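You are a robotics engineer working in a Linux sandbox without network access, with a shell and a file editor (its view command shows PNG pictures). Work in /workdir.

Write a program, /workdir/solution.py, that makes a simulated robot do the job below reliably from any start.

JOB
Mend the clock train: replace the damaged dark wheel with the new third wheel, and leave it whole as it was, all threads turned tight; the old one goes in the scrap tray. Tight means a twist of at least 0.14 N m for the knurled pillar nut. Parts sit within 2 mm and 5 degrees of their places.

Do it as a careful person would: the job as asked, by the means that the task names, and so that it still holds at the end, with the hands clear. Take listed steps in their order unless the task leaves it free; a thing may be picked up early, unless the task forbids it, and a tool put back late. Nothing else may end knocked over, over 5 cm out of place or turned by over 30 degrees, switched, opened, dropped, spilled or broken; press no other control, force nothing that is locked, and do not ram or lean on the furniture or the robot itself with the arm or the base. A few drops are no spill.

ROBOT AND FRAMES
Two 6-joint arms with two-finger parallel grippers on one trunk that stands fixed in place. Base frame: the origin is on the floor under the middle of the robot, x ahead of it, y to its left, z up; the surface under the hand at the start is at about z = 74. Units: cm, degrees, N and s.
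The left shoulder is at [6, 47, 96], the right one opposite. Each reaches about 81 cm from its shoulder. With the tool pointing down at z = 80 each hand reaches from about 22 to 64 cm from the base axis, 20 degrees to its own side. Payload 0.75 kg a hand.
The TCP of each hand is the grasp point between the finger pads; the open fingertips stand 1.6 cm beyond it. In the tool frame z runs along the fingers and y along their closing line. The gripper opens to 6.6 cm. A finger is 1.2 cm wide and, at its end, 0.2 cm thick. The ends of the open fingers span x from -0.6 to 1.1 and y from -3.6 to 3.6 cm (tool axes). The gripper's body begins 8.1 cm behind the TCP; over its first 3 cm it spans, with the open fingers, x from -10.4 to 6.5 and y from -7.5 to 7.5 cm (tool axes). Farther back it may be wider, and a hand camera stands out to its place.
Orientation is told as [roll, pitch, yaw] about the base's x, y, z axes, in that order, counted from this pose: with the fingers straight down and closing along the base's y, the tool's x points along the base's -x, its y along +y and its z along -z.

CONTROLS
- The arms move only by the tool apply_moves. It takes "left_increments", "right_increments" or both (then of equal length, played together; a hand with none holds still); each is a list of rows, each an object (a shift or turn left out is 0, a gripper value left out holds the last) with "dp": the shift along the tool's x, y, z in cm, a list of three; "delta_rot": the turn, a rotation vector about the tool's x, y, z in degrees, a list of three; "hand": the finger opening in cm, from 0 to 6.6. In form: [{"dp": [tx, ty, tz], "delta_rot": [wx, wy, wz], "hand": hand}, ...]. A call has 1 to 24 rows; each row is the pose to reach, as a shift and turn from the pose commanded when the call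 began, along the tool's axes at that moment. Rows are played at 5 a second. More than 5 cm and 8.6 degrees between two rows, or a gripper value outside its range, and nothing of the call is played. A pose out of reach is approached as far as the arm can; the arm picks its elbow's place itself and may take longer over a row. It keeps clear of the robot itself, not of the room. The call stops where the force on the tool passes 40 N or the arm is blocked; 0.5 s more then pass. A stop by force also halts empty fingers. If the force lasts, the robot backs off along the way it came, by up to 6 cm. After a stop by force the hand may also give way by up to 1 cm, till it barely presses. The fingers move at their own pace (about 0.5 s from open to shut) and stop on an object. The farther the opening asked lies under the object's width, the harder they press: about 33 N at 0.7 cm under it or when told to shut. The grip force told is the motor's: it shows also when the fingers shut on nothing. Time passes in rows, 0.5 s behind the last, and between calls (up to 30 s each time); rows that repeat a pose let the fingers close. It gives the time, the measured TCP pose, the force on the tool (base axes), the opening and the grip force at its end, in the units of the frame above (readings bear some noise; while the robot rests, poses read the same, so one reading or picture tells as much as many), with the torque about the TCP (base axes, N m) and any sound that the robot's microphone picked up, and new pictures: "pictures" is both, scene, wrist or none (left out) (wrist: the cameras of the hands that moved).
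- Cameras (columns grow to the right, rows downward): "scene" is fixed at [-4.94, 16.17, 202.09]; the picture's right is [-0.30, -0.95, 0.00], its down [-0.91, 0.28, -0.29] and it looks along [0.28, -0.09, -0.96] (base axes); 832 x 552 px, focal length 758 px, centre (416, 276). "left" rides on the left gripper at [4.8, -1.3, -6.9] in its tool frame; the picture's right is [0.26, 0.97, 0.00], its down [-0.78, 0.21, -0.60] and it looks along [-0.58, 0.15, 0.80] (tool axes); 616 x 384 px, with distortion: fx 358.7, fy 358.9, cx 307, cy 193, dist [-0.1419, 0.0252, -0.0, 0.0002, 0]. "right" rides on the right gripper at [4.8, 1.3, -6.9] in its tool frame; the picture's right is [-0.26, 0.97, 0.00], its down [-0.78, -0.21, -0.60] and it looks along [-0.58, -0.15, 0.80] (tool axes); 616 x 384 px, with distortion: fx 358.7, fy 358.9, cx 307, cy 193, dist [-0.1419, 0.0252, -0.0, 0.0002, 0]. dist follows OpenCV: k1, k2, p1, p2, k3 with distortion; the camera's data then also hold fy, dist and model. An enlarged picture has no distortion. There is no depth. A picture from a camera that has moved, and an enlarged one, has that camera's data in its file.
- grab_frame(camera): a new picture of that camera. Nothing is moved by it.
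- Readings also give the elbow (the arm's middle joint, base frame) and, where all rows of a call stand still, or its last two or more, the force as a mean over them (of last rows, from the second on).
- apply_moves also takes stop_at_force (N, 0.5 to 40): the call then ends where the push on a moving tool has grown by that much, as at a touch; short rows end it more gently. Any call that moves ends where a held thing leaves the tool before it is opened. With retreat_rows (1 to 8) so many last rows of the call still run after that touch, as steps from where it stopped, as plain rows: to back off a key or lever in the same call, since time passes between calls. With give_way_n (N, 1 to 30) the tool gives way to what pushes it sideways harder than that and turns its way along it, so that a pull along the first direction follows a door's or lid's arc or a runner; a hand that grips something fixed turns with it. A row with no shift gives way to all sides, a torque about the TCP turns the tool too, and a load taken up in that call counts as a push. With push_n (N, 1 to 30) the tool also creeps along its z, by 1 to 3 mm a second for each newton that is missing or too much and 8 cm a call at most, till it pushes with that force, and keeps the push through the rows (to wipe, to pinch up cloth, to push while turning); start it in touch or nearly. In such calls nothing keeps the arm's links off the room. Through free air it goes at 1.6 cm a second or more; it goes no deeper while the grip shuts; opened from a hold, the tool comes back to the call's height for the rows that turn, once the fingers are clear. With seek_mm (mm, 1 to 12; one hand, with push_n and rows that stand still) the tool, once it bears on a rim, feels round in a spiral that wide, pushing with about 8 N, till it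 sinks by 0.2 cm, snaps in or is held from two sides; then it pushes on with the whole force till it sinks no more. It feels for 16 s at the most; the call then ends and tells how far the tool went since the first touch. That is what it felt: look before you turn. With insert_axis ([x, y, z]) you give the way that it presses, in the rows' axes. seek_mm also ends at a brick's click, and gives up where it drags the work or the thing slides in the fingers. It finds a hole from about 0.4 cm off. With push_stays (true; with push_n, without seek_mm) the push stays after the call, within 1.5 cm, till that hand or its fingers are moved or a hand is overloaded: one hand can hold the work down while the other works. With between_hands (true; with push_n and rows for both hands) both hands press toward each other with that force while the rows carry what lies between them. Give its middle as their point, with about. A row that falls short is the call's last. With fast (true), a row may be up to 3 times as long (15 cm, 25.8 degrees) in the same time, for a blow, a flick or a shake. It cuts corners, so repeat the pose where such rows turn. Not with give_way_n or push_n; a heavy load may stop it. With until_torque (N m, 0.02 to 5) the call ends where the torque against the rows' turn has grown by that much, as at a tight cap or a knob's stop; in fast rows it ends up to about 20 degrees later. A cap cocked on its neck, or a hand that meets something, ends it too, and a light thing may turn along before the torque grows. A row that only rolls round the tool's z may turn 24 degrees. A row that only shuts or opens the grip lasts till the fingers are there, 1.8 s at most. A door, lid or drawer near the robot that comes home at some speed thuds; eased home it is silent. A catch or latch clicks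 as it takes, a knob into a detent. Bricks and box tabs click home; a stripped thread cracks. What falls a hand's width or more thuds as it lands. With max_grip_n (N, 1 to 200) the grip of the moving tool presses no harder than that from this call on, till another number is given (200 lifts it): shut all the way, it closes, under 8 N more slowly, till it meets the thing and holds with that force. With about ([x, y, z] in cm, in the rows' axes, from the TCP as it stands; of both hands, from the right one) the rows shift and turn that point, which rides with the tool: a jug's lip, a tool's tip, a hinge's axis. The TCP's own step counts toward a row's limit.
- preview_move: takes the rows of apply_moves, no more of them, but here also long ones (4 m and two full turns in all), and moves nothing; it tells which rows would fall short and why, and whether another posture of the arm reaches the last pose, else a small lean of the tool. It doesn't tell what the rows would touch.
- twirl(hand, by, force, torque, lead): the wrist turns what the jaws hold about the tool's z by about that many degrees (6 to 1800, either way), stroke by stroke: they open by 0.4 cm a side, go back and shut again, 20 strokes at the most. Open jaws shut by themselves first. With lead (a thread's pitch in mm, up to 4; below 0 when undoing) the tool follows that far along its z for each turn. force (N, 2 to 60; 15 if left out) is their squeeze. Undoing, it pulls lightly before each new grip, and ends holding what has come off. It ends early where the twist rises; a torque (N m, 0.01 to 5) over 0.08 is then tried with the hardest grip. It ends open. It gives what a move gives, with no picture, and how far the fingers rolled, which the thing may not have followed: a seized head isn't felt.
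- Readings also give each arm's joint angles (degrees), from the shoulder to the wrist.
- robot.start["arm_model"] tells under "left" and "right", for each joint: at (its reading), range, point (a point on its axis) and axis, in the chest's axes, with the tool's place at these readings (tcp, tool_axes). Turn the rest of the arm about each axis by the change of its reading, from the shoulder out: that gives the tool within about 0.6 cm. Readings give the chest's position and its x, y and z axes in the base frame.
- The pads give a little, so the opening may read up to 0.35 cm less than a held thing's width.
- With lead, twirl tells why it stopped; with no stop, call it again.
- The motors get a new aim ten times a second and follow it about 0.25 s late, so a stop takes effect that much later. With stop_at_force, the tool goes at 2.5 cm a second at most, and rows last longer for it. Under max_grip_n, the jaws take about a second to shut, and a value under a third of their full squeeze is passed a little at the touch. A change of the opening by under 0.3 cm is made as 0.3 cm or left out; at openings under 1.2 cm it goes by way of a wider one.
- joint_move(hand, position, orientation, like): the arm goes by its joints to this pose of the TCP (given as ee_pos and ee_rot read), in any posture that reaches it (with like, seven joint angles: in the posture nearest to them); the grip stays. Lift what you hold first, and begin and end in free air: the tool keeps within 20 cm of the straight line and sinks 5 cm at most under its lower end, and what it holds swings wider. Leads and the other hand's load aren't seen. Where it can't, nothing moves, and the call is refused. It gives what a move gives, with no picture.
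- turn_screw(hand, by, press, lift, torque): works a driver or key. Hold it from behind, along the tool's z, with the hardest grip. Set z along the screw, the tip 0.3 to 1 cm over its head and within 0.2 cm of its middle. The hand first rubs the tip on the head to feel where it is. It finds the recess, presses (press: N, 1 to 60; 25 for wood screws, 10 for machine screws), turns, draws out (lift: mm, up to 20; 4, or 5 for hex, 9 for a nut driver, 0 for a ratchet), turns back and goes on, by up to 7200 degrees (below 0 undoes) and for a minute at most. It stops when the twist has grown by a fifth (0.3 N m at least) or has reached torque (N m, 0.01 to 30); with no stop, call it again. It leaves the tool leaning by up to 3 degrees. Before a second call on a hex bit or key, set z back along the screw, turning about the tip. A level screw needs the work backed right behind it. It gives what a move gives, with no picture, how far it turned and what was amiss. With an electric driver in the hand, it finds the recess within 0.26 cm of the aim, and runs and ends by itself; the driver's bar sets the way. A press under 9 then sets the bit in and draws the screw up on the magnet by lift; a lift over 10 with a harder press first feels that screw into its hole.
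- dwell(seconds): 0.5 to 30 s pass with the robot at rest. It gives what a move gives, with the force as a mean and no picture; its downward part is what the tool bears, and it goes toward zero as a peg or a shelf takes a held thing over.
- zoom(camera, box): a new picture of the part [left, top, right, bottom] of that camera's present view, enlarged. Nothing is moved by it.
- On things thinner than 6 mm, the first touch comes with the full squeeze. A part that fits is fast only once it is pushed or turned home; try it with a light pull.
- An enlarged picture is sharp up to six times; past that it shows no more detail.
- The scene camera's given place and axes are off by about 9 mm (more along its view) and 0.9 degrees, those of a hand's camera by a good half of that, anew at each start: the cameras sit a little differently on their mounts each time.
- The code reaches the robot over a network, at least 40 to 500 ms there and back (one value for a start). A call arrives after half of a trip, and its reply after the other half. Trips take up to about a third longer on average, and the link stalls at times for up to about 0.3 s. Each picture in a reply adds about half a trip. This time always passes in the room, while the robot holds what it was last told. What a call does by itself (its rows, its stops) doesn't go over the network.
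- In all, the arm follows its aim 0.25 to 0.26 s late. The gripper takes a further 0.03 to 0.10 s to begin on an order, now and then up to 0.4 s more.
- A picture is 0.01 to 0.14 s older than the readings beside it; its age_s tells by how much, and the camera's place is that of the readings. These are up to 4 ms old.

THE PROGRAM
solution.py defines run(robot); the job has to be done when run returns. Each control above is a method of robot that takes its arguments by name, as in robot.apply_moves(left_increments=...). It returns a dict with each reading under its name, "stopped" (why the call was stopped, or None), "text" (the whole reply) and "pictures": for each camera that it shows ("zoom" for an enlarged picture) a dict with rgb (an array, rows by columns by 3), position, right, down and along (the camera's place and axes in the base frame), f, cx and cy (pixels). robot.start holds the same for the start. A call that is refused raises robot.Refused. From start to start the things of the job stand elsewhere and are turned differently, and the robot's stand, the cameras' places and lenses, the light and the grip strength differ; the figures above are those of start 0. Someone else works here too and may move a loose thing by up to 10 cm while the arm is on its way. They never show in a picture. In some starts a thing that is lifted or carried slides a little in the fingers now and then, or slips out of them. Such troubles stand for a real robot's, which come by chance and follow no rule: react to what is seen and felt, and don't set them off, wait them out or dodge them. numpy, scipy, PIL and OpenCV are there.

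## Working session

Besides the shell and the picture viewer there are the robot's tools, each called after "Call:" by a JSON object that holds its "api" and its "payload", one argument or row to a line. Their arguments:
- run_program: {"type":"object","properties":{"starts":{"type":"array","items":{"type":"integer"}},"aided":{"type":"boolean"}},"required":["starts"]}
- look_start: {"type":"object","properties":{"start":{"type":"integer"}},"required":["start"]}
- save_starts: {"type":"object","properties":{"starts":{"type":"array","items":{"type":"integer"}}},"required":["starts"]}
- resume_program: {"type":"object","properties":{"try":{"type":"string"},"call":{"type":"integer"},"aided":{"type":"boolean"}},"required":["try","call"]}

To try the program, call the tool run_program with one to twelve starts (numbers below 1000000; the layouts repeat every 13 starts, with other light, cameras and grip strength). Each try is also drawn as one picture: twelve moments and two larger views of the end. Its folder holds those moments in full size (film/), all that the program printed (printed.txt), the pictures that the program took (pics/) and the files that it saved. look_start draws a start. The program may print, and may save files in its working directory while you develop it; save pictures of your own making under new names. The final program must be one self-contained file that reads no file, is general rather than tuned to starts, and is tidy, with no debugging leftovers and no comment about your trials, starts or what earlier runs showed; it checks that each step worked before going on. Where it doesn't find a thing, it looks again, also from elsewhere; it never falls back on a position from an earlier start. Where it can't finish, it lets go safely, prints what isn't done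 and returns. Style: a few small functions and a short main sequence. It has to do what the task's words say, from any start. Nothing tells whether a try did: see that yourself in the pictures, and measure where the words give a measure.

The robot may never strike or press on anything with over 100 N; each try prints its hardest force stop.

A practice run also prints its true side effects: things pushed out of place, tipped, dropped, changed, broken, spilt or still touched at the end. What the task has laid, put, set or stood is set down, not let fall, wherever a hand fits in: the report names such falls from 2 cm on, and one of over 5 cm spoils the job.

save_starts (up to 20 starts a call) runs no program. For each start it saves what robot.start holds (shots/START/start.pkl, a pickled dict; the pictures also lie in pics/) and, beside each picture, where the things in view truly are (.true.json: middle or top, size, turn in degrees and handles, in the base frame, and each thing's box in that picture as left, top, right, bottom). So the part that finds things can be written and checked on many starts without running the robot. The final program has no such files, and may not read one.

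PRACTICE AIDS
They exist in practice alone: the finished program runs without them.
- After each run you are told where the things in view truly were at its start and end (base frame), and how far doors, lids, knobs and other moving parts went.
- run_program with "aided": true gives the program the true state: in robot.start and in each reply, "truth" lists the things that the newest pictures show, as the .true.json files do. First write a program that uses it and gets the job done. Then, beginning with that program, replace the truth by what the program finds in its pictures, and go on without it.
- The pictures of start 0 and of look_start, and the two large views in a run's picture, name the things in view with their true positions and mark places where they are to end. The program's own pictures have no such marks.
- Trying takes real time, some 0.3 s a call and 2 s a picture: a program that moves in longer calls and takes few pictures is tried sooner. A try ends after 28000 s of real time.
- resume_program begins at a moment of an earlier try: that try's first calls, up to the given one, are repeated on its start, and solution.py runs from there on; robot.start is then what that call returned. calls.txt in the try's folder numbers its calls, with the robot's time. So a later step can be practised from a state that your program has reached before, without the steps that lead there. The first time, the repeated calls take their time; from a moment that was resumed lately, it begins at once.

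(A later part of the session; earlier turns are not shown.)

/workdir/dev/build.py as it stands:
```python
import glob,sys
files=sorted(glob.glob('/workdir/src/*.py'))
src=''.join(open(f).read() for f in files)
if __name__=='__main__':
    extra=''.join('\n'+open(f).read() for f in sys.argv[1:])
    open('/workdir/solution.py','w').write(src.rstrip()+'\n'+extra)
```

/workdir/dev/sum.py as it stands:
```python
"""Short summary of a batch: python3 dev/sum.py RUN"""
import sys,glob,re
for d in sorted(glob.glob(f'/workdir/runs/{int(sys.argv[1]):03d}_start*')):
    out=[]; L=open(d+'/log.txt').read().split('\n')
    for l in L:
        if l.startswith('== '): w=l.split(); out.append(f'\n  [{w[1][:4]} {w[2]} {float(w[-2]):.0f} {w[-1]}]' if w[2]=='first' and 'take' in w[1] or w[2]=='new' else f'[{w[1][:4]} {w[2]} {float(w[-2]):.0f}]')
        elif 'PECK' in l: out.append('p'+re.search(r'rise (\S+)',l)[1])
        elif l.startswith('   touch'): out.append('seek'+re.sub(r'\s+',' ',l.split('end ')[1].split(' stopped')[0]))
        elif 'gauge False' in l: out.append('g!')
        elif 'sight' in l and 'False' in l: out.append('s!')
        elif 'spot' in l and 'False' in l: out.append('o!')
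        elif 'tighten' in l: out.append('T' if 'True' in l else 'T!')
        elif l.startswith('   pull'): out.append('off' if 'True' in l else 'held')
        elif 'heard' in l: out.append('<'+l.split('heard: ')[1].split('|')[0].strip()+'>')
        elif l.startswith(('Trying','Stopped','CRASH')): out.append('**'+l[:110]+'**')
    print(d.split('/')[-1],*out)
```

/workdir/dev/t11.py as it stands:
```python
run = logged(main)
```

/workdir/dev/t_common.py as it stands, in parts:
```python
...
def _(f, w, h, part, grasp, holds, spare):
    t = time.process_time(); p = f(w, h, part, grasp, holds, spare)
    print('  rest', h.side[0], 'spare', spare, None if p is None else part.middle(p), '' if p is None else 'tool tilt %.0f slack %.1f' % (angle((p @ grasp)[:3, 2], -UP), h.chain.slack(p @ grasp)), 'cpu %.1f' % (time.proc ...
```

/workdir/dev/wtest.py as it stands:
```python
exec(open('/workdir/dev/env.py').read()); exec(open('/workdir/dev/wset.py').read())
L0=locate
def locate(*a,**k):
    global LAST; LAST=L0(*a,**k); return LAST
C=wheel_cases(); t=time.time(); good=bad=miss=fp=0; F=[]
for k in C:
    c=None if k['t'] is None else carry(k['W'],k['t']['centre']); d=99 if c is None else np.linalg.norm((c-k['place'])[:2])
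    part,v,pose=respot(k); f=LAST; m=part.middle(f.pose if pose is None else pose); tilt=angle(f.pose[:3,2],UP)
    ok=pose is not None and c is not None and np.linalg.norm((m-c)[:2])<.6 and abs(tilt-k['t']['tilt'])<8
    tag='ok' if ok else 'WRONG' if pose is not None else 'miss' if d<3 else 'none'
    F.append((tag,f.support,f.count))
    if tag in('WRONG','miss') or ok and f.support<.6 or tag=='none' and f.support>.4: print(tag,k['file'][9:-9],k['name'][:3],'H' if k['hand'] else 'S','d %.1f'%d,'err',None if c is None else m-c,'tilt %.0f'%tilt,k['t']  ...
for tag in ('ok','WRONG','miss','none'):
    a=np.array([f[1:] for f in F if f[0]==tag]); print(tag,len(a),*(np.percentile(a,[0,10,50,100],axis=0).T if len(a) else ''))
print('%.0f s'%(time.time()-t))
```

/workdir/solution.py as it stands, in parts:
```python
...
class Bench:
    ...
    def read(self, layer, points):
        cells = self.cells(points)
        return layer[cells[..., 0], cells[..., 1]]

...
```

```bash
cd /workdir && for s in 1 2 7 11; do python3 dev/fake.py t11 $s; grep "rest \|==\|Trace\|Error" /tmp/log.txt | sed 's/ t .*//; s/tool tilt/tt/; s/  */ /g' | tr '\n' ';' | cut -c1-1300; echo; done
```

```text
1 sim 579 calls 240 cpu 10 l81 r86 l27 r31 -32 r29 r31 l36 r109 l109
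== take_out first pillar nut; rest l spare 1.25 [28.5 12.5 74.7] tt 0 slack 19.1 cpu 0.1; rest l spare 1.25 [28.5 12.5 74.7] tt 0 slack 19.1 cpu 0.1;== take_out second pillar nut; rest r spare 1.25 [27. -5.5 74.7] tt 0 slack 13.8 cpu 0.1; rest r spare 1.25 [27. -5.5 74.7] tt 0 slack 13.8 cpu 0.1;== take_out train bridge; rest l spare 1.25 [28.5 0.5 74.2] tt 0 slack 8.7 cpu 0.0; rest l spare 1.25 [28.5 0.5 74.55] tt 0 slack 8.7 cpu 0.0;== take_out escape wheel; rest l spare 1.25 None cpu 0.0; rest r spare 1.25 None cpu 0.0; rest r spare 1.25 None cpu 0.0; rest l spare 1.25 None cpu 0.0; rest r spare 1.25 None cpu 0.0; rest l spare 1.25 None cpu 0.0; rest l spare 0.5 None cpu 0.0; rest r spare 0.5 [49.5 5. 75.24] tt 43 slack 4.5 cpu 0.0; rest r spare 1.25 None cpu 0.0; rest r spare 0.5 [49.5 5. 75.24] tt 43 slack 4.5 cpu 0.0;== scrap damaged wheel; rest r spare 1.25 [ 36.64 -17.57 76.2 ] tt 33 slack 6.5 cpu 0.0; rest r spare 1.25 [ 36.64 -17.57 76.2 ] tt 33 slack 6.5 cpu 0.0;== fit new wheel;== fit escape wheel;== fit train bridge;== fit second pillar nut;== fit first pillar nut;


2 sim 701 calls 334 cpu 9 r145 r80 r21 r21 -30 r69 r28 r31 r103 r168
== take_out first pillar nut; rest r spare 1.25 [45. -1. 74.7] tt 37 slack 12.8 cpu 0.1; rest r spare 1.25 [45. -1. 74.7] tt 37 slack 12.9 cpu 0.1;== take_out second pillar nut; rest r spare 1.25 [37.5 -8.5 74.7] tt 0 slack 10.6 cpu 0.1; rest r spare 1.25 [37.5 -8.5 74.7] tt 0 slack 10.6 cpu 0.1;== take_out train bridge; rest r spare 1.25 [39. -2.5 74.2] tt 12 slack 9.4 cpu 0.0; rest r spare 1.25 [39. -2.5 74.55] tt 12 slack 9.4 cpu 0.0;== take_out escape wheel; rest r spare 1.25 None cpu 0.1; rest r spare 1.25 None cpu 0.1; rest r spare 1.25 None cpu 0.1; rest r spare 0.5 None cpu 0.1; rest r spare 0.5 None cpu 0.1; rest r spare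 0.5 [ 28.5 -14.5 75.24] tt 36 slack 6.4 cpu 0.1; rest r spare 1.25 None cpu 0.1; rest r spare 0.5 [ 28.5 -14.5 75.24] tt 36 slack 6.4 cpu 0.1;== scrap damaged wheel; rest r spare 1.25 [ 35.54 -24.1 76.2 ] tt 33 slack 14.1 cpu 0.0; rest r spare 1.25 [ 35.54 -24.1 76.2 ] tt 33 slack 14.1 cpu 0.0;== fit new wheel; rest l spare 1.25 None cpu 0.0; rest l spare 1.25 None cpu 0.0; rest l spare 1.25 [43.5 -5.5 75.8] tt 15 slack 2.3 cpu 0.0; rest l spare 1.25 [43.5 -5.5 75.8] tt 15 slack 2.3 cpu 0.0;== fit escape wheel;== fit train bridge;== fit second pillar nut;== fit first pillar nut;


7 sim 642 calls 283 cpu 9 r120 r80 r23 r24 -35 r35 r37 r31 r103 r152
== take_out first pillar nut; rest r spare 1.25 [39. -7. 74.7] tt 23 slack 16.9 cpu 0.1; rest r spare 1.25 [39. -7. 74.7] tt 23 slack 16.9 cpu 0.1;== take_out second pillar nut; rest r spare 1.25 [ 33. -16. 74.7] tt 0 slack 19.2 cpu 0.1; rest r spare 1.25 [ 33. -16. 74.7] tt 0 slack 19.2 cpu 0.1;== take_out train bridge; rest r spare 1.25 [33. -8.5 74.2] tt 0 slack 13.3 cpu 0.0; rest r spare 1.25 [33. -8.5 74.55] tt 0 slack 13.3 cpu 0.0;== take_out escape wheel; rest r spare 1.25 None cpu 0.1; rest r spare 1.25 None cpu 0.1; rest r spare 1.25 None cpu 0.1; rest r spare 0.5 [ 39. -11.5 75.24] tt 43 slack 27.5 cpu 0.1; rest r spare 1.25 None cpu 0.1; rest r spare 0.5 [ 39. -11.5 75.24] tt 43 slack 27.5 cpu 0.1;== scrap damaged wheel; rest r spare 1.25 [ 39.78 -27.25 76.2 ] tt 33 slack 19.4 cpu 0.0; rest r spare 1.25 [ 39.78 -27.25 76.2 ] tt 33 slack 19.4 cpu 0.0;== fit new wheel;== fit escape wheel;== fit train bridge;== fit second pillar nut;== fit first pillar nut;


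11 sim 572 calls 239 cpu 10 l81 r86 l28 l24 -35 l32 l29 l30 r109 l109
== take_out first pillar nut; rest l spare 1.25 [28.5 12.5 74.7] tt 0 slack 19.1 cpu 0.1; rest l spare 1.25 [28.5 12.5 74.7] tt 0 slack 19.1 cpu 0.1;== take_out second pillar nut; rest r spare 1.25 [28.5 -4. 74.7] tt 0 slack 11.8 cpu 0.1; rest r spare 1.25 [28.5 -4. 74.7] tt 0 slack 11.8 cpu 0.1;== take_out train bridge; rest l spare 1.25 [28.5 5. 74.2] tt 0 slack 12.7 cpu 0.0; rest l spare 1.25 [28.5 5. 74.55] tt 0 slack 12.7 cpu 0.0;== take_out escape wheel; rest l spare 1.25 None cpu 0.1; rest r spare 1.25 None cpu 0.1; rest r spare 1.25 None cpu 0.1; rest l spare 1.25 None cpu 0.1; rest l spare 1.25 [25.5 0.5 75.24] tt 36 slack 20.6 cpu 0.1; rest l spare 1.25 [25.5 0.5 75.24] tt 36 slack 20.6 cpu 0.1;== scrap damaged wheel; rest r spare 1.25 [ 37.57 -15.96 76.2 ] tt 33 slack 4.8 cpu 0.0; rest r spare 1.25 [ 37.57 -15.96 76.2 ] tt 33 slack 4.8 cpu 0.0;== fit new wheel;== fit escape wheel;== fit train bridge;== fit second pillar nut;== fit first pillar nut;
```

```bash
cd /workdir && python3 dev/build.py dev/t_common.py dev/t11.py && python3 -c "import ast;ast.parse(open('solution.py').read())"
```

```text
(no output)
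```

Call:
{"api": "run_program", "payload": {
  "starts": [14,15,16,17,18,20,21,22,23,24,28,29],
  "aided": true
}}

```text
start 14: the program ran to its end; ended at 700 s after 356 calls; force stops 0; side effects: none; picture: runs/028_start14/film.png
truly, at the start (base frame, cm): spring barrel middle [38.5, 8.2, 78.9], turned -90.0 degrees; centre wheel middle [38.5, 4.5, 78.9], turned -90.0 degrees; third wheel middle [46.3, -2.5, 75.8], turned 167.0 degrees; escape wheel middle [38.5, -1.6, 78.9], turned -90.0 degrees; train bridge middle [38.5, 4.0, 81.8], turned -90.0 degrees; knurled pillar nut middle [38.5, 12.7, 82.7], turned -90.0 degrees; knurled pillar nut middle [38.5, -4.7, 82.7], turned -90.0 degrees; damaged dark wheel middle [38.5, 1.2, 78.9], turned -90.0 degrees; scrap top [35.5, -16.5, 74.4], turned -90.0 degrees; scrap tray middle [35.5, -16.5, 75.2], turned -90.0 degrees; wheel block middle [36.0, 23.0, 75.0], turned -90.0 degrees; leaflet middle [68.1, 7.6, 87.3], turned -86.0 degrees; sweep hand middle [25.5, 43.5, 76.1], turned -90.0 degrees
truly, at the end (base frame, cm): spring barrel middle [38.5, 8.2, 78.9], turned -90.0 degrees; centre wheel middle [38.5, 4.5, 78.9], turned -90.0 degrees; third wheel middle [38.5, 1.2, 78.9], turned -87.0 degrees; escape wheel middle [38.5, -1.6, 78.9], turned -72.0 degrees; train bridge middle [38.5, 4.0, 81.8], turned -90.0 degrees; knurled pillar nut middle [38.5, 12.7, 82.7], turned -13.0 degrees; knurled pillar nut middle [38.5, -4.7, 82.7], turned -38.0 degrees; damaged dark wheel middle [35.6, -16.3, 76.1], turned -116.0 degrees; scrap top [35.5, -16.5, 74.4], turned -90.0 degrees; glazed clock bezel middle [42.0, 54.5, 74.7], turned -90.0 degrees; long clock hand middle [25.9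, 49.0, 76.0], turned -90.0 degrees; sweep hand middle [25.5, 43.5, 76.1], turned -90.0 degrees; hands board middle [25.7, 53.0, 75.0], turned -90.0 degrees; wheel block middle [36.0, 23.0, 75.0], turned -90.0 degrees; leaflet middle [66.4, 73.5, 87.3], turned -90.0 degrees

start 15: the program ran to its end; ended at 1097 s after 614 calls; force stops 0; side effects: none; picture: runs/028_start15/film.png
truly, at the start (base frame, cm): spring barrel middle [54.2, -7.3, 78.9], turned -135.0 degrees; centre wheel middle [51.6, -9.9, 78.9], turned -135.0 degrees; third wheel middle [50.6, 18.2, 75.7], turned 56.0 degrees; escape wheel middle [47.3, -14.2, 78.9], turned -135.0 degrees; train bridge middle [51.3, -10.3, 81.8], turned -135.0 degrees; knurled pillar nut middle [57.4, -4.1, 82.7], turned -135.0 degrees; knurled pillar nut middle [45.1, -16.4, 82.7], turned -135.0 degrees; damaged dark wheel middle [49.3, -12.2, 78.9], turned -135.0 degrees; scrap top [34.6, -22.6, 74.4], turned -135.0 degrees; wheel block middle [55.7, 10.5, 75.0], turned -129.0 degrees; scrap tray middle [34.6, -22.6, 75.2], turned -135.0 degrees
truly, at the end (base frame, cm): spring barrel middle [54.2, -7.3, 78.9], turned -135.0 degrees; centre wheel middle [51.6, -9.9, 78.9], turned -135.0 degrees; third wheel middle [49.3, -12.2, 78.9], turned -11.0 degrees; escape wheel middle [47.3, -14.2, 78.9], turned 162.0 degrees; train bridge middle [51.3, -10.2, 81.8], turned -135.0 degrees; knurled pillar nut middle [57.4, -4.1, 82.7], turned -135.0 degrees; knurled pillar nut middle [45.1, -16.4, 82.7], turned -86.0 degrees; damaged dark wheel middle [34.7, -22.7, 76.1], turned -89.0 degrees; scrap top [34.6, -22.6, 74.4], turned -135.0 degrees; scrap tray middle [34.6, -22.6,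 75.2], turned -135.0 degrees

start 16: the program ran to its end; ended at 889 s after 414 calls; force stops 0; side effects: none; picture: runs/028_start16/film.png
truly, at the start (base frame, cm): spring barrel middle [54.2, -7.3, 78.9], turned -135.0 degrees; centre wheel middle [51.6, -9.9, 78.9], turned -135.0 degrees; third wheel middle [49.4, 7.2, 75.7], turned -51.0 degrees; escape wheel middle [47.3, -14.2, 78.9], turned -135.0 degrees; train bridge middle [51.3, -10.3, 81.8], turned -135.0 degrees; knurled pillar nut middle [57.4, -4.1, 82.7], turned -135.0 degrees; knurled pillar nut middle [45.1, -16.4, 82.7], turned -135.0 degrees; damaged dark wheel middle [49.3, -12.2, 78.9], turned -135.0 degrees; scrap top [34.6, -22.6, 74.4], turned -135.0 degrees; scrap tray middle [34.6, -22.6, 75.2], turned -135.0 degrees; wheel block middle [62.9, 4.9, 75.0], turned -135.0 degrees; leaflet middle [69.8, -27.8, 87.3], turned -116.0 degrees
truly, at the end (base frame, cm): spring barrel middle [54.2, -7.3, 78.9], turned -135.0 degrees; centre wheel middle [51.6, -9.9, 78.9], turned -135.0 degrees; third wheel middle [49.3, -12.2, 78.9], turned 4.0 degrees; escape wheel middle [47.3, -14.2, 78.9], turned -124.0 degrees; train bridge middle [51.3, -10.2, 81.8], turned -135.0 degrees; knurled pillar nut middle [57.4, -4.1, 82.7], turned -117.0 degrees; knurled pillar nut middle [45.1, -16.4, 82.7], turned -82.0 degrees; damaged dark wheel middle [34.7, -22.6, 76.1], turned -90.0 degrees; scrap top [34.6, -22.6, 74.4], turned -135.0 degrees; leaflet middle [69.8, -27.8, 87.3], turned -116.0 degrees; scrap tray middle [34.6, -22.6, 75.2], turned -135.0 degrees; sweep hand middle [70.0, 26.9, 76.1], turned -135.0 degrees

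start 17: the program ran to its end; ended at 1000 s after 764 calls; force stops 0; side effects: none; picture: runs/028_start17/film.png
truly, at the start (base frame, cm): spring barrel middle [38.5, 8.2, 78.9], turned -90.0 degrees; centre wheel middle [38.5, 4.5, 78.9], turned -90.0 degrees; third wheel middle [28.4, 9.8, 75.7], turned 100.0 degrees; escape wheel middle [38.5, -1.6, 78.9], turned -90.0 degrees; train bridge middle [38.5, 4.0, 81.8], turned -90.0 degrees; knurled pillar nut middle [38.5, 12.7, 82.7], turned -90.0 degrees; knurled pillar nut middle [38.5, -4.7, 82.7], turned -90.0 degrees; damaged dark wheel middle [38.5, 1.3, 78.9], turned -90.0 degrees; scrap top [42.8, -13.3, 74.4], turned -91.0 degrees; wheel block middle [36.0, 23.0, 75.0], turned -90.0 degrees; scrap tray middle [42.8, -13.3, 75.2], turned -91.0 degrees; leaflet middle [66.9, 10.4, 87.3], turned -97.0 degrees; sweep hand middle [25.5, 43.5, 76.1], turned -90.0 degrees
truly, at the end (base frame, cm): spring barrel middle [38.5, 8.2, 78.9], turned -90.0 degrees; centre wheel middle [38.5, 4.5, 78.9], turned -90.0 degrees; third wheel middle [38.5, 1.2, 78.9], turned 31.0 degrees; escape wheel middle [38.5, -1.5, 78.9], turned -19.0 degrees; train bridge middle [26.3, 17.0, 74.2], turned 180.0 degrees; knurled pillar nut middle [49.2, 18.7, 74.7], turned -5.0 degrees; knurled pillar nut middle [29.4, -11.3, 74.7], turned 0.0 degrees; damaged dark wheel middle [42.9, -13.2, 76.1], turned 154.0 degrees; scrap top [42.8, -13.3, 74.4], turned -91.0 degrees; glazed clock bezel middle [42.0, 54.5, 74.7], turned -90.0 degrees; hour stud middle [27.9, 59.8, 76.1], turned -90.0 degrees; long clock hand middle [25.8, 49.0, 76.0], turned -90.0 degrees; short clock hand middle [24.9, 54.5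, 76.0], turned -90.0 degrees; sweep hand middle [25.5, 43.5, 76.1], turned -90.0 degrees; hands board middle [25.7, 53.0, 75.0], turned -90.0 degrees; hour stud middle [23.5, 59.8, 76.1], turned -90.0 degrees
Stopped: the train bridge does not go into its place. Not done: fit the train bridge, fit the second pillar nut, fit the first pillar nut.

start 18: the program ran to its end; ended at 830 s after 350 calls; force stops 0; side effects: none; picture: runs/028_start18/film.png
truly, at the start (base frame, cm): spring barrel middle [38.5, -1.8, 78.9], turned -90.0 degrees; centre wheel middle [38.5, -5.5, 78.9], turned -90.0 degrees; third wheel middle [33.7, 23.4, 75.7], turned 78.0 degrees; escape wheel middle [38.5, -11.6, 78.9], turned -90.0 degrees; train bridge middle [38.5, -6.0, 81.8], turned -90.0 degrees; knurled pillar nut middle [38.5, 2.7, 82.7], turned -90.0 degrees; knurled pillar nut middle [38.5, -14.7, 82.7], turned -90.0 degrees; damaged dark wheel middle [38.5, -8.8, 78.9], turned -90.0 degrees; scrap top [35.5, -26.5, 74.4], turned -90.0 degrees; wheel block middle [36.0, 13.0, 75.0], turned -90.0 degrees; scrap tray middle [35.5, -26.5, 75.2], turned -90.0 degrees; sweep hand middle [25.5, 33.5, 76.1], turned -90.0 degrees; leaflet middle [65.5, -8.2, 87.3], turned -99.0 degrees
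truly, at the end (base frame, cm): spring barrel middle [38.5, -1.8, 78.9], turned -90.0 degrees; centre wheel middle [38.5, -5.5, 78.9], turned -90.0 degrees; third wheel middle [38.5, -8.8, 78.9], turned -2.0 degrees; escape wheel middle [38.5, -11.6, 78.9], turned -106.0 degrees; train bridge middle [38.5, -6.0, 81.8], turned -90.0 degrees; knurled pillar nut middle [38.5, 2.7, 82.7], turned -32.0 degrees; knurled pillar nut middle [38.5, -14.7, 82.7], turned -33.0 degrees; damaged dark wheel middle [35.4, -26.8, 76.1], turned -143.0 degrees; scrap top [35.5, -26.5, 74.4], turned -90.0 degrees; glazed clock bezel middle [42.0, 44.5, 74.7], turned -90.0 degrees; leaflet middle [66.4, 63.5, 87.3], turned -90.0 degrees; wooden clock case middle [42.9, 63.5, 75.1], turned -90.0 degrees; hour stud middle [23.5, 49.8, 76.1], turned -90.0 degrees; short clock hand middle [25.0, 44.5, 76.0], turned -90.0 degrees; long clock hand middle [25.9, 39.0, 76.0], turned -90.0 degrees; hands board middle [25.7, 43.0, 75.0], turned -90.0 degrees

start 20: the program ran to its end; ended at 783 s after 400 calls; force stops 0; side effects: none; picture: runs/028_start20/film.png
truly, at the start (base frame, cm): spring barrel middle [50.7, -10.8, 78.9], turned -135.0 degrees; centre wheel middle [48.1, -13.5, 78.9], turned -135.0 degrees; third wheel middle [42.4, -2.4, 75.7], turned -130.0 degrees; escape wheel middle [43.8, -17.8, 78.9], turned -135.0 degrees; train bridge middle [47.7, -13.8, 81.8], turned -135.0 degrees; knurled pillar nut middle [53.9, -7.6, 82.7], turned -135.0 degrees; knurled pillar nut middle [41.6, -19.9, 82.7], turned -135.0 degrees; damaged dark wheel middle [45.8, -15.8, 78.9], turned -135.0 degrees; scrap top [36.9, -27.3, 74.4], turned 47.0 degrees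; wheel block middle [59.4, 1.4, 75.0], turned -135.0 degrees; scrap tray middle [36.9, -27.3, 75.2], turned 47.0 degrees; sweep hand middle [66.5, 23.3, 76.1], turned -135.0 degrees
truly, at the end (base frame, cm): spring barrel middle [50.7, -10.8, 78.9], turned -135.0 degrees; centre wheel middle [48.1, -13.5, 78.9], turned -135.0 degrees; third wheel middle [45.8, -15.8, 78.9], turned 29.0 degrees; escape wheel middle [43.8, -17.7, 78.9], turned -146.0 degrees; train bridge middle [47.8, -13.8, 81.8], turned -135.0 degrees; knurled pillar nut middle [53.9, -7.6, 82.7], turned -147.0 degrees; knurled pillar nut middle [41.6, -19.9, 82.7], turned -101.0 degrees; damaged dark wheel middle [36.9, -27.3, 76.1], turned 136.0 degrees; scrap top [36.9, -27.3, 74.4], turned 47.0 degrees; scrap tray middle [36.9, -27.3, 75.2], turned 47.0 degrees
Trying again: the train bridge slipped out of the fingers.

start 21: the program ran to its end; ended at 730 s after 392 calls; force stops 0; side effects: none; picture: runs/028_start21/film.png
truly, at the start (base frame, cm): spring barrel middle [50.7, -10.8, 78.9], turned -135.0 degrees; centre wheel middle [48.1, -13.5, 78.9], turned -135.0 degrees; third wheel middle [32.9, -16.9, 75.7], turned -64.0 degrees; escape wheel middle [43.8, -17.8, 78.9], turned -135.0 degrees; train bridge middle [47.7, -13.8, 81.8], turned -135.0 degrees; knurled pillar nut middle [53.9, -7.6, 82.7], turned -135.0 degrees; knurled pillar nut middle [41.6, -19.9, 82.7], turned -135.0 degrees; damaged dark wheel middle [45.8, -15.8, 78.9], turned -135.0 degrees; scrap top [31.1, -26.2, 74.4], turned -135.0 degrees; scrap tray middle [31.1, -26.2, 75.2], turned -135.0 degrees; wheel block middle [59.4, 1.4, 75.0], turned -135.0 degrees; leaflet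 middle [59.1, -30.3, 87.3], turned -133.0 degrees
truly, at the end (base frame, cm): spring barrel middle [50.7, -10.8, 78.9], turned -135.0 degrees; centre wheel middle [48.1, -13.5, 78.9], turned -135.0 degrees; third wheel middle [45.8, -15.7, 78.9], turned 102.0 degrees; escape wheel middle [43.8, -17.7, 78.9], turned -136.0 degrees; train bridge middle [47.7, -13.8, 81.8], turned -135.0 degrees; knurled pillar nut middle [53.9, -7.6, 82.7], turned -86.0 degrees; knurled pillar nut middle [41.6, -19.9, 82.7], turned -42.0 degrees; damaged dark wheel middle [31.2, -26.3, 76.2], turned -90.0 degrees; scrap top [31.1, -26.2, 74.4], turned -135.0 degrees; leaflet middle [59.1, -30.3, 87.3], turned -133.0 degrees; scrap tray middle [31.1, -26.2, 75.2], turned -135.0 degrees

start 22: the program ran to its end; ended at 1441 s after 690 calls; force stops 0; side effects: none; picture: runs/028_start22/film.png
truly, at the start (base frame, cm): spring barrel middle [50.7, -10.8, 78.9], turned -135.0 degrees; centre wheel middle [48.1, -13.5, 78.9], turned -135.0 degrees; third wheel middle [38.3, -9.0, 75.7], turned -97.0 degrees; escape wheel middle [43.8, -17.7, 78.9], turned -135.0 degrees; train bridge middle [47.7, -13.8, 81.8], turned -135.0 degrees; knurled pillar nut middle [53.9, -7.6, 82.7], turned -135.0 degrees; knurled pillar nut middle [41.6, -19.9, 82.7], turned -135.0 degrees; damaged dark wheel middle [45.8, -15.7, 78.9], turned -135.0 degrees; scrap top [36.3, -27.9, 74.4], turned 133.0 degrees; wheel block middle [59.4, 1.4, 75.0], turned -135.0 degrees; scrap tray middle [36.3, -27.9, 75.2], turned 133.0 degrees; sweep hand middle [66.5, 23.3, 76.1], turned -135.0 degrees
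truly, at the end (base frame, cm): spring barrel middle [50.7, -10.8, 78.9], turned -135.0 degrees; centre wheel middle [48.1, -13.5, 78.9], turned -135.0 degrees; third wheel middle [45.8, -15.7, 78.9], turned 5.0 degrees; escape wheel middle [43.8, -17.7, 78.9], turned -146.0 degrees; train bridge middle [47.7, -13.8, 81.8], turned -135.0 degrees; knurled pillar nut middle [53.9, -7.6, 82.7], turned 175.0 degrees; knurled pillar nut middle [41.6, -19.9, 82.7], turned -128.0 degrees; damaged dark wheel middle [36.6, -27.6, 76.1], turned 140.0 degrees; scrap top [36.3, -27.9, 74.4], turned 133.0 degrees; sweep hand middle [66.5, 23.3, 76.1], turned -135.0 degrees; long clock hand middle [70.6, 27.0, 76.0], turned -135.0 degrees; short clock hand middle [73.9, 31.5, 76.0], turned -135.0 degrees; hands board middle [73.3, 29.9, 75.0], turned -135.0 degrees; hour stud middle [76.6, 36.3, 76.1], turned -135.0 degrees; wheel block middle [59.4, 1.4, 75.0], turned -135.0 degrees; hour stud middle [79.7, 33.2, 76.1], turned -135.0 degrees
Trying again: the first pillar nut is not between the fingers.
 Trying again: the first pillar nut is not between the fingers.
 Trying again: the first pillar nut is not between the fingers.
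 Stopped: the first pillar nut keeps slipping away. Not done: fit the first pillar nut.

start 23: the program ran to its end; ended at 433 s after 209 calls; force stops 0; side effects: none; picture: runs/028_start23/film.png
truly, at the start (base frame, cm): spring barrel middle [54.2, -7.3, 78.9], turned -135.0 degrees; centre wheel middle [51.6, -9.9, 78.9], turned -135.0 degrees; third wheel middle [51.5, 0.7, 75.8], turned 143.0 degrees; escape wheel middle [47.3, -14.2, 78.9], turned -135.0 degrees; train bridge middle [51.3, -10.3, 81.8], turned -135.0 degrees; knurled pillar nut middle [57.4, -4.1, 82.7], turned -135.0 degrees; knurled pillar nut middle [45.1, -16.4, 82.7], turned -135.0 degrees; damaged dark wheel middle [49.3, -12.2, 78.9], turned -135.0 degrees; scrap top [34.6, -22.6, 74.4], turned -135.0 degrees; scrap tray middle [34.6, -22.6, 75.2], turned -135.0 degrees; leaflet middle [70.8, -20.6, 87.3], turned -127.0 degrees; wheel block middle [62.9, 4.9, 75.0], turned -135.0 degrees
truly, at the end (base frame, cm): spring barrel middle [54.2, -7.3, 78.9], turned -135.0 degrees; centre wheel middle [51.6, -9.9, 78.9], turned -135.0 degrees; third wheel middle [54.9, 14.6, 76.2], turned -33.0 degrees; escape wheel middle [26.2, -14.2, 75.2], turned -135.0 degrees; train bridge middle [37.2, -1.6, 74.2], turned -136.0 degrees; knurled pillar nut middle [44.6, 1.5, 74.7], turned -137.0 degrees; knurled pillar nut middle [35.7, -7.8, 74.7], turned -34.0 degrees; damaged dark wheel middle [34.6, -22.7, 76.1], turned -72.0 degrees; scrap top [34.6, -22.6, 74.4], turned -135.0 degrees; scrap tray middle [34.6, -22.6, 75.2], turned -135.0 degrees
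Stopped: the new wheel cannot be taken from where it is. Not done: fit the new wheel, fit the escape wheel, fit the train bridge, fit the second pilla

start 24: the program ran to its end; ended at 834 s after 415 calls; force stops 0; side effects: none; picture: runs/028_start24/film.png
truly, at the start (base frame, cm): spring barrel middle [38.5, 8.2, 78.9], turned -90.0 degrees; centre wheel middle [38.5, 4.5, 78.9], turned -90.0 degrees; third wheel middle [43.9, 7.3, 76.9], turned 176.0 degrees; escape wheel middle [38.5, -1.6, 78.9], turned -90.0 degrees; train bridge middle [38.5, 4.0, 81.8], turned -90.0 degrees; knurled pillar nut middle [38.5, 12.7, 82.7], turned -90.0 degrees; knurled pillar nut middle [38.5, -4.7, 82.7], turned -90.0 degrees; damaged dark wheel middle [38.5, 1.2, 78.9], turned -90.0 degrees; scrap top [35.5, -16.5, 74.4], turned -90.0 degrees; wheel block middle [36.0, 23.0, 75.0], turned -90.0 degrees; scrap tray middle [35.5, -16.5, 75.2], turned -90.0 degrees; leaflet middle [62.0, 15.7, 87.3], turned -85.0 degrees; sweep hand middle [25.5, 43.5, 76.1], turned -90.0 degrees; long clock hand middle [25.9, 49.0, 76.0], turned -90.0 degrees
truly, at the end (base frame, cm): spring barrel middle [38.5, 8.2, 78.9], turned -90.0 degrees; centre wheel middle [38.5, 4.5, 78.9], turned -90.0 degrees; third wheel middle [38.5, 1.2, 78.9], turned -53.0 degrees; escape wheel middle [38.5, -1.6, 78.9], turned -47.0 degrees; train bridge middle [38.5, 4.0, 81.8], turned -90.0 degrees; knurled pillar nut middle [38.5, 12.7, 82.7], turned -9.0 degrees; knurled pillar nut middle [38.5, -4.7, 82.7], turned -73.0 degrees; damaged dark wheel middle [35.4, -16.4, 76.1], turned -131.0 degrees; scrap top [35.5, -16.5, 74.4], turned -90.0 degrees; glazed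 clock bezel middle [42.0, 54.5, 74.7], turned -90.0 degrees; long clock hand middle [25.9, 49.0, 76.0], turned -90.0 degrees; sweep hand middle [25.5, 43.5, 76.1], turned -90.0 degrees; short clock hand middle [25.0, 54.5, 76.0], turned -90.0 degrees; hands board middle [25.7, 53.0, 75.0], turned -90.0 degrees; leaflet middle [66.4, 73.5, 87.3], turned -90.0 degrees; wheel block middle [36.0, 23.0, 75.0], turned -90.0 degrees

start 28: the program ran to its end; ended at 292 s after 157 calls; force stops 0; side effects: ct bridge is still touched; picture: runs/028_start28/film.png
truly, at the start (base frame, cm): spring barrel middle [54.2, -7.3, 78.9], turned -135.0 degrees; centre wheel middle [51.6, -9.9, 78.9], turned -135.0 degrees; third wheel middle [50.6, 18.2, 75.7], turned 56.0 degrees; escape wheel middle [47.3, -14.2, 78.9], turned -135.0 degrees; train bridge middle [51.3, -10.3, 81.8], turned -135.0 degrees; knurled pillar nut middle [57.4, -4.1, 82.7], turned -135.0 degrees; knurled pillar nut middle [45.1, -16.4, 82.7], turned -135.0 degrees; damaged dark wheel middle [49.3, -12.2, 78.9], turned -135.0 degrees; scrap top [34.6, -22.6, 74.4], turned -135.0 degrees; scrap tray middle [34.6, -22.6, 75.2], turned -135.0 degrees; wheel block middle [55.7, 10.5, 75.0], turned -129.0 degrees; leaflet middle [72.5, -24.0, 87.3], turned -151.0 degrees
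truly, at the end (base frame, cm): spring barrel middle [54.2, -7.3, 78.9], turned -135.0 degrees; centre wheel middle [51.6, -9.9, 78.9], turned -135.0 degrees; third wheel middle [50.6, 18.2, 75.7], turned 56.0 degrees; escape wheel middle [47.3, -14.2, 78.9], turned -135.0 degrees; train bridge middle [51.0, -10.3, 86.9], turned -135.0 degrees; knurled pillar nut middle [45.0, 2.0, 74.7], turned -168.0 degrees; knurled pillar nut middle [35.9, -8.9, 74.7], turned -46.0 degrees; damaged dark wheel middle [49.3, -12.2, 78.9], turned -135.0 degrees; scrap top [34.6, -22.6, 74.4], turned -135.0 degrees; scrap tray middle [34.6, -22.6, 75.2], turned -135.0 degrees; wheel block middle [55.7, 10.5, 75.0], turned -129.0 degrees; leaflet middle [72.5, -24.0, 87.3], turned -151.0 degrees; sweep hand middle [70.0, 26.9, 76.1], turned -135.0 degrees
Stopped: there is no place to lay the train bridge. Not done: take out the train bridge, take out the escape wheel, scrap the damaged wheel, fit the n

start 29: the program ran to its end; ended at 925 s after 474 calls; force stops 0; side effects: none; picture: runs/028_start29/film.png
truly, at the start (base frame, cm): spring barrel middle [54.2, -7.3, 78.9], turned -135.0 degrees; centre wheel middle [51.6, -9.9, 78.9], turned -135.0 degrees; third wheel middle [49.4, 7.2, 75.7], turned -51.0 degrees; escape wheel middle [47.3, -14.2, 78.9], turned -135.0 degrees; train bridge middle [51.3, -10.3, 81.8], turned -135.0 degrees; knurled pillar nut middle [57.4, -4.1, 82.7], turned -135.0 degrees; knurled pillar nut middle [45.1, -16.4, 82.7], turned -135.0 degrees; damaged dark wheel middle [49.3, -12.2, 78.9], turned -135.0 degrees; scrap top [34.6, -22.6, 74.4], turned -135.0 degrees; scrap tray middle [34.6, -22.6, 75.2],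 turned -135.0 degrees; leaflet middle [69.8, -27.8, 87.3], turned -116.0 degrees
truly, at the end (base frame, cm): spring barrel middle [54.2, -7.3, 78.9], turned -135.0 degrees; centre wheel middle [51.6, -9.9, 78.9], turned -135.0 degrees; third wheel middle [49.3, -12.2, 78.9], turned 2.0 degrees; escape wheel middle [47.3, -14.2, 78.9], turned -136.0 degrees; train bridge middle [51.2, -10.3, 81.8], turned -135.0 degrees; knurled pillar nut middle [57.4, -4.1, 82.7], turned -146.0 degrees; knurled pillar nut middle [45.1, -16.4, 82.7], turned -74.0 degrees; damaged dark wheel middle [34.7, -22.6, 76.1], turned -90.0 degrees; scrap top [34.6, -22.6, 74.4], turned -135.0 degrees; leaflet middle [69.8, -27.8, 87.3], turned -116.0 degrees; scrap tray middle [34.6, -22.6, 75.2], turned -135.0 degrees
```

```bash
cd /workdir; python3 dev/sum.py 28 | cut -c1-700
```

```text
028_start14 
  [take first 25 14:29] off [take second 123] off [take train 219] [take escape 251] s! [scra damaged 282] 
  [fit new 316 14:44] g! p0.84 g! p-0.02 [fit escape 365] s! g! p0.08 [fit train 403] p0.10 [fit second 440] seek[-0.04 -0.01 0.56] dt 9.3 held T [fit first 564] seek[-0.01 -0.01 0.5 ] dt 12.2 held T
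028_start15 
  [take first 26 14:29] s! off [take second 211] off [take train 307] [take escape 331] s! [scra damaged 359] 
  [fit new 392 14:47] s! s! s! g! p0.15 [fit escape 469] s! s! g! p0.59 g! p0.61 g! p0.60 g! p0.60 g! p0.05 [fit train 551] p1.26 p1.52 p1.57 p1.54 p1.59 p1.62 p1.54 p1.46 p1.56 p0.21 [fit second 701] seek[ 0.01 -0.08 0.29] dt 18.8 held T [fit first 836] seek[0.08 0.01 0.43] dt 13.5 held T! T
028_start16 
  [take first 27 14:30] s! held held held off [take second 205] off [take train 298] [take escape 326] s! [scra damaged 357] s! 
  [fit new 392 14:48] s! s! g! p0.18 [fit escape 433] s! s! g! p-0.02 [fit train 467] p-0.00 [fit second 510] seek[-0.1 -0.04 0.42] dt 18.8 held T [fit first 644] seek[ 0.1 -0.04 0.38] dt 19.7 held T! T
028_start17 o! 
  [take first 24 14:30] off [take second 117] off [take train 218] s! [take escape 253] s! s! [scra damaged 284] s! o! o! o! o! o! o! o! o! o! o! o! o! o! o! o! o! o! o! o! o! s! o! o! o! o! o! o! o! o! o! o! o! o! o! o! o! o! o! o! o! o! s! 
  [fit new 431 14:51] g! p0.10 [fit escape 465] s! s! g! p0.56 g! p0.57 g! p0.07 [fit train 524] g! g! g! p0.73 g! p0.77 g! p0.78 g! p0.75 g! p0.77 g! p0.74 g! p0.78 g! p0.97 g! p0.75 g! p0.93 p0.84 p0.86 p0.88 p0.93 p0.88 p0.92 p0.90 p0.79 p0.77 p0.76 g! g! g! p0.65 g! p0.64 g! p0.63 g! p0.67 g! p0.62 g! p0.63 g! p0.65 g! p0.66 g! p0.66 g! p0.63 **Stopped: the train bridge does not go into its place. Not done: fit the train bridge, fit the second pillar nu**
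028_start18 o! o! 
  [take first 30 14:30] off s! [take second 147] off [take train 251] [take escape 291] [scra damaged 327] 
  [fit new 361 14:46] s! s! g! p0.18 [fit escape 409] s! g! p0.72 g! p-0.00 [fit train 468] p-0.09 [fit second 520] seek[-0.09 -0.02 0.51] dt 19.2 held T [fit first 672] seek[-0.01 -0. 0.49] dt 11.3 held T
028_start20 
  [take first 24 14:30] off [take second 159] off [take train 249] [take escape 271] s! [scra damaged 296] 
  [fit new 325 14:45] g! p0.26 [fit escape 368] s! s! p0.09 [fit train 404] **Trying again: the train bridge slipped out of the fingers.** p0.53 p0.10 [fit second 471] seek[-0.01 -0.02 0.48] dt 13.9 held T [fit first 593] seek[0.03 0.01 0.37] dt 18.9 held T
028_start21 
  [take first 22 14:29] held off [take second 150] off [take train 234] [take escape 255] g! [scra damaged 280] 
  [fit new 308 14:43] s! g! p0.17 [fit escape 364] s! g! p0.16 [fit train 398] p0.05 [fit second 432] o! seek[-0.12 -0.05 0.51] dt 18.4 held T [fit first 562] s! seek[-0.02 0.02 0.5 ] dt 18.1 held T
028_start22 o! o! 
  [take first 25 14:29] s! held off g! s! [take second 166] off [take train 257] [take escape 284] s! s! [scra damaged 311] 
  [fit new 341 14:45] g! p0.20 [fit escape 382] s! s! g! p0.04 [fit train 415] p0.06 [fit second 452] seek[-0.01 0. 0.44] dt 17.7 held T! T [fit first 596] s! s! seek[-0.38 -0.01 0.34] dt 15.6 held **Trying again: the first pillar nut is not between the fingers.** o! o! o! o! o! o! o! o! o! o! o! o! s! off seek[ 0.28 -0.09 0.08] dt 18.8 held **Trying again: the first pillar nut is not between the fingers.** o! o! o! o! o! o! o! o! o! o! o! o! s! held off seek[ 0.04 -0.03 0.14] dt 16.4 held **Trying again: the first pillar nut is not between the fingers.** o! o! o! o! o! o! o! o! o! o! o! o! **Stopped: the first pillar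 nut keeps slipping away. Not done: fit the first pillar nut.**
028_start23 
  [take first 25 14:29] s! off [take second 198] off [take train 291] [take escape 318] s! [scra damaged 343] 
  [fit new 374 14:47] o! **Stopped: the new wheel cannot be taken from where it is. Not done: fit the new wheel, fit the escape wheel, fi**
028_start24 
  [take first 26 14:29] off [take second 122] off [take train 226] [take escape 251] [scra damaged 288] 
  [fit new 324 14:44] g! p0.21 [fit escape 364] s! g! p0.05 [fit train 401] p1.30 p0.16 [fit second 450] seek[0.02 0. 0.51] dt 18.6 off seek[-0.03 0. 0.59] dt 11.1 off seek[-0.09 -0.01 0.48] dt 18.7 held T [fit first 695] seek[ 0.02 -0.02 0.34] dt 18.7 held T
028_start28 
  [take first 23 14:29] s! off [take second 191] off [take train 277] **Stopped: there is no place to lay the train bridge. Not done: take out the train bridge, take out the escape w**
028_start29 
  [take first 26 14:29] s! held held off s! [take second 189] off [take train 282] [take escape 311] s! [scra damaged 338] 
  [fit new 368 14:46] s! g! p0.74 g! p-0.01 [fit escape 421] s! s! g! p0.58 g! p0.05 [fit train 470] p-0.03 [fit second 509] seek[-0.06 -0.02 0.55] dt 11.3 held T [fit first 642] s! seek[-0.06 -0. 0.48] dt 10.3 off s! s! seek[ 0.01 -0.04 0.47] dt 19.0 held T
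```

```bash
cd /workdir && echo "--28"; awk '/== take_out train/,0' runs/028_start28/log.txt | cut -c1-190 | head -30; echo "--23"; awk '/== fit new/,0' runs/028_start23/log.txt | cut -c1-190 | head -14; grep "spot.*new" runs/028_start23/log.txt | head -3
```

```text
--28
== take_out train bridge t 276.7 14:43
  rest r spare 1.25 [28.5 -8.5 74.2] tool tilt 0 slack 15.7 cpu 0.0
  sight k13 r t 279.4 True [-0.03  0.03 -0.09  0.11 -0.13 -0.14] sup 0.73 n 312 sd [0.02 0.02 0.03]
  settle False [-0.03 -0.1  -0.2 ] [-0.15  0.16 -0.33] dt 2.4
  sight k14 r t 290.1 True [-0.    0.   -0.04  0.07  0.07 -0.  ] sup 0.99 n 156 sd [0.09 0.09 0.03]
  gauge True [ 0.04  0.03 -0.09  0.36  0.45 -0.13] at [-0.15  0.03  0.5 ] sup 1.00 n 64 tilt 1.5 err(tool) [0.05 0.04 0.08] tilt 2
  rest r spare 1.25 None  cpu 0.0
  rest r spare 0.5 None  cpu 0.0
  rest r spare 0 None  cpu 0.0
  rest r spare 0 None  cpu 0.0
  rest r spare 0 None  cpu 0.0
  rest r spare 0 None  cpu 0.0
  rest r spare 0 None  cpu 0.0
  rest r spare 0 None  cpu 0.0
Stopped: there is no place to lay the train bridge. Not done: take out the train bridge, take out the escape wheel, scrap the damaged wheel, fit the new wheel, fit the escape wheel, fit the 
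  rest r spare 1.25 None  cpu 0.0
  rest r spare 0.5 None  cpu 0.0
  rest r spare 0 None  cpu 0.0
  rest r spare 0 None  cpu 0.0
  rest r spare 0 None  cpu 0.0
  rest r spare 0 None  cpu 0.0
  rest r spare 0 None  cpu 0.0
  rest r spare 0 None  cpu 0.0
--23
== fit new wheel t 373.7 14:47
  rest l spare 1.25 [49.5  8.  75.8] tool tilt 0 slack 2.2 cpu 0.0
  sight k24 l t 379.9 True [-0.14  0.05  0.01  0.2   0.26  0.19] sup 0.86 n 156 sd [0.04 0.03 0.06]
  spot k25 new wheel True [51.97  1.51 76.15] az 43 tilt 60 sup 0.77 n 164 cpu 0.5
  settle False [-0.21  0.11 -0.5 ] [ 0.6   0.14 -0.19] dt 2.6
  sight k26 l t 390.2 True [ 0.06  0.05 -0.01 -0.01 -0.04  0.15] sup 0.89 n 109 sd [0.05 0.03 0.07]
  gauge True [ 0.2  -0.06 -0.29  0.5  -0.91 -0.83] at [ 4.52 -0.06  3.21] sup 0.73 n 114 tilt 59.9 err(tool) [0.09 0.13 0.18] tilt 59
  rest l spare 1.25 [49.5  8.  75.8] tool tilt 1 slack 2.4 cpu 0.0
  sight k27 l t 398.2 True [-0.07  0.13 -0.    0.08 -0.03  0.01] sup 0.99 n 139 sd [0.08 0.1  0.11]
  sight k28 r t 420.6 True [ 0.06  0.09  0.    0.02 -0.15  0.26] sup 0.92 n 60 sd [0.09 0.09 0.12]
  spot k29 new wheel False [47.91  3.16 76.02] az -11 tilt 126 sup 0.07 n 8 cpu 0.4
  spot k30 new wheel True [55.21 15.07 76.09] az -124 tilt 127 sup 0.74 n 93 cpu 0.5
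Stopped: the new wheel cannot be taken from where it is. Not done: fit the new wheel, fit the escape wheel, fit the train bridge, fit the second pillar nut, fit the first pillar nut.
  spot k5 new wheel True [51.99  1.5  75.88] az 44 tilt 60 sup 0.75 n 92 cpu 0.4
  spot k25 new wheel True [51.97  1.51 76.15] az 43 tilt 60 sup 0.77 n 164 cpu 0.5
  spot k29 new wheel False [47.91  3.16 76.02] az -11 tilt 126 sup 0.07 n 8 cpu 0.4
```

```bash
cd /workdir && echo "--17"; awk '/== fit escape/,0' runs/028_start17/log.txt | grep -v "settle\|rest" | cut -c1-175 | sed -n '12,42p'
```

```text
--17
  sight k88 r t 502.5 True [ 0.02 -0.    0.01 -0.02 -0.02 -0.04] sup 0.88 n 71 sd [0.07 0.02 0.08]
  gauge False [0. 0. 0. 0. 0. 0.] at [ 2.6  -0.07  6.33] sup 0.29 n 40 tilt 0.5 err(tool) [ 0.09  0.1  -0.07] tilt 3
 PECK k89 aim [-0.01  0.03 -0.04] is [-0.13  0.22  0.53] rise 0.57 err(tool) [ 0.17  0.12 -0.06] tilt 1
  sight k90 r t 513.8 True [-0.   -0.   -0.    0.02  0.04 -0.01] sup 0.87 n 72 sd [0.06 0.02 0.06]
  gauge False [0. 0. 0. 0. 0. 0.] at [ 2.6  -0.07  6.33] sup 0.29 n 42 tilt 0.2 err(tool) [ 0.13  0.06 -0.1 ] tilt 1
 PECK k91 aim [-0.04  0.15 -0.04] is [0.04 0.18 0.03] rise 0.07 err(tool) [ 0.13  0.16 -0.04] tilt 1
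CHECKPOINT fit3 call 302 t 524.2
== fit train bridge t 524.2 14:56
  sight k92 l t 532.6 True [ 0.11 -0.06  0.08 -0.32  0.1   0.28] sup 0.94 n 146 sd [0.04 0.05 0.09]
  spot k93 train bridge True [29.13 15.93 74.06] az -180 tilt 0 sup 0.85 n 174 cpu 0.2
  sight k94 l t 543.7 True [-0.01 -0.   -0.    0.02 -0.05 -0.05] sup 1.00 n 33 sd [0.09 0.13 0.13]
  gauge False [0. 0. 0. 0. 0. 0.] at [0.33 0.   1.42] sup 0.16 n 11 tilt 0.3 err(tool) [-5.68  0.03  0.  ] tilt 1
CHECKPOINT held2 call 315 t 543.7
  sight k95 l t 548.3 True [-0.09 -0.1   0.05 -0.33 -0.02 -0.21] sup 0.96 n 97 sd [0.09 0.12 0.04]
  gauge False [0. 0. 0. 0. 0. 0.] at [0.33 0.   1.42] sup 0.18 n 12 tilt 0.5 err(tool) [-5.6  -0.08  0.16] tilt 1
  sight k96 l t 550.9 True [ 0.03 -0.01  0.03 -0.02  0.05 -0.01] sup 0.98 n 146 sd [0.06 0.11 0.03]
  gauge False [0. 0. 0. 0. 0. 0.] at [0.33 0.   1.42] sup 0.17 n 12 tilt 0.3 err(tool) [-5.6  -0.03  0.21] tilt 0
 PECK k97 aim [0. 0. 0.] is [-0.03  0.01  0.73] rise 0.73 err(tool) [-5.58 -0.09 -0.34] tilt 6
  sight k98 l t 559.8 True [0.01 0.01 0.01 0.02 0.04 0.04] sup 0.99 n 144 sd [0.05 0.11 0.03]
  gauge False [0. 0. 0. 0. 0. 0.] at [0.33 0.   1.42] sup 0.20 n 14 tilt 0.6 err(tool) [-5.66 -0.1  -0.35] tilt 6
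 PECK k99 aim [0. 0. 0.] is [0.2  0.15 0.77] rise 0.77 err(tool) [-5.6  -0.07 -0.36] tilt 6
  sight k100 l t 569.7 True [0.02 0.   0.01 0.01 0.01 0.02] sup 1.00 n 145 sd [0.05 0.11 0.03]
  gauge False [0. 0. 0. 0. 0. 0.] at [0.33 0.   1.42] sup 0.19 n 13 tilt 0.2 err(tool) [-5.64 -0.14 -0.42] tilt 6
 PECK k101 aim [-0.12 -0.    0.  ] is [-0.1   0.02  0.78] rise 0.78 err(tool) [-5.6  -0.08 -0.34] tilt 6
  sight k102 l t 582.1 True [-0.03 -0.    0.   -0.01  0.09  0.03] sup 0.99 n 142 sd [0.06 0.11 0.03]
  gauge False [0. 0. 0. 0. 0. 0.] at [0.33 0.   1.42] sup 0.18 n 13 tilt 0.2 err(tool) [-5.64 -0.1  -0.37] tilt 6
 PECK k103 aim [0.12 0.   0.  ] is [0.14 0.09 0.75] rise 0.75 err(tool) [-5.63 -0.11 -0.36] tilt 6
  sight k104 l t 592.7 True [ 0.02 -0.   -0.   -0.01 -0.02  0.  ] sup 0.99 n 143 sd [0.05 0.1  0.03]
  gauge False [0. 0. 0. 0. 0. 0.] at [0.33 0.   1.42] sup 0.20 n 14 tilt 0.2 err(tool) [-5.62 -0.07 -0.34] tilt 6
 PECK k105 aim [ 0.   -0.12  0.  ] is [-0.19 -0.14  0.77] rise 0.77 err(tool) [-5.62 -0.05 -0.37] tilt 6
  sight k106 l t 603.3 True [-0.01  0.   -0.01 -0.    0.04 -0.01] sup 0.99 n 142 sd [0.06 0.1  0.03]
```

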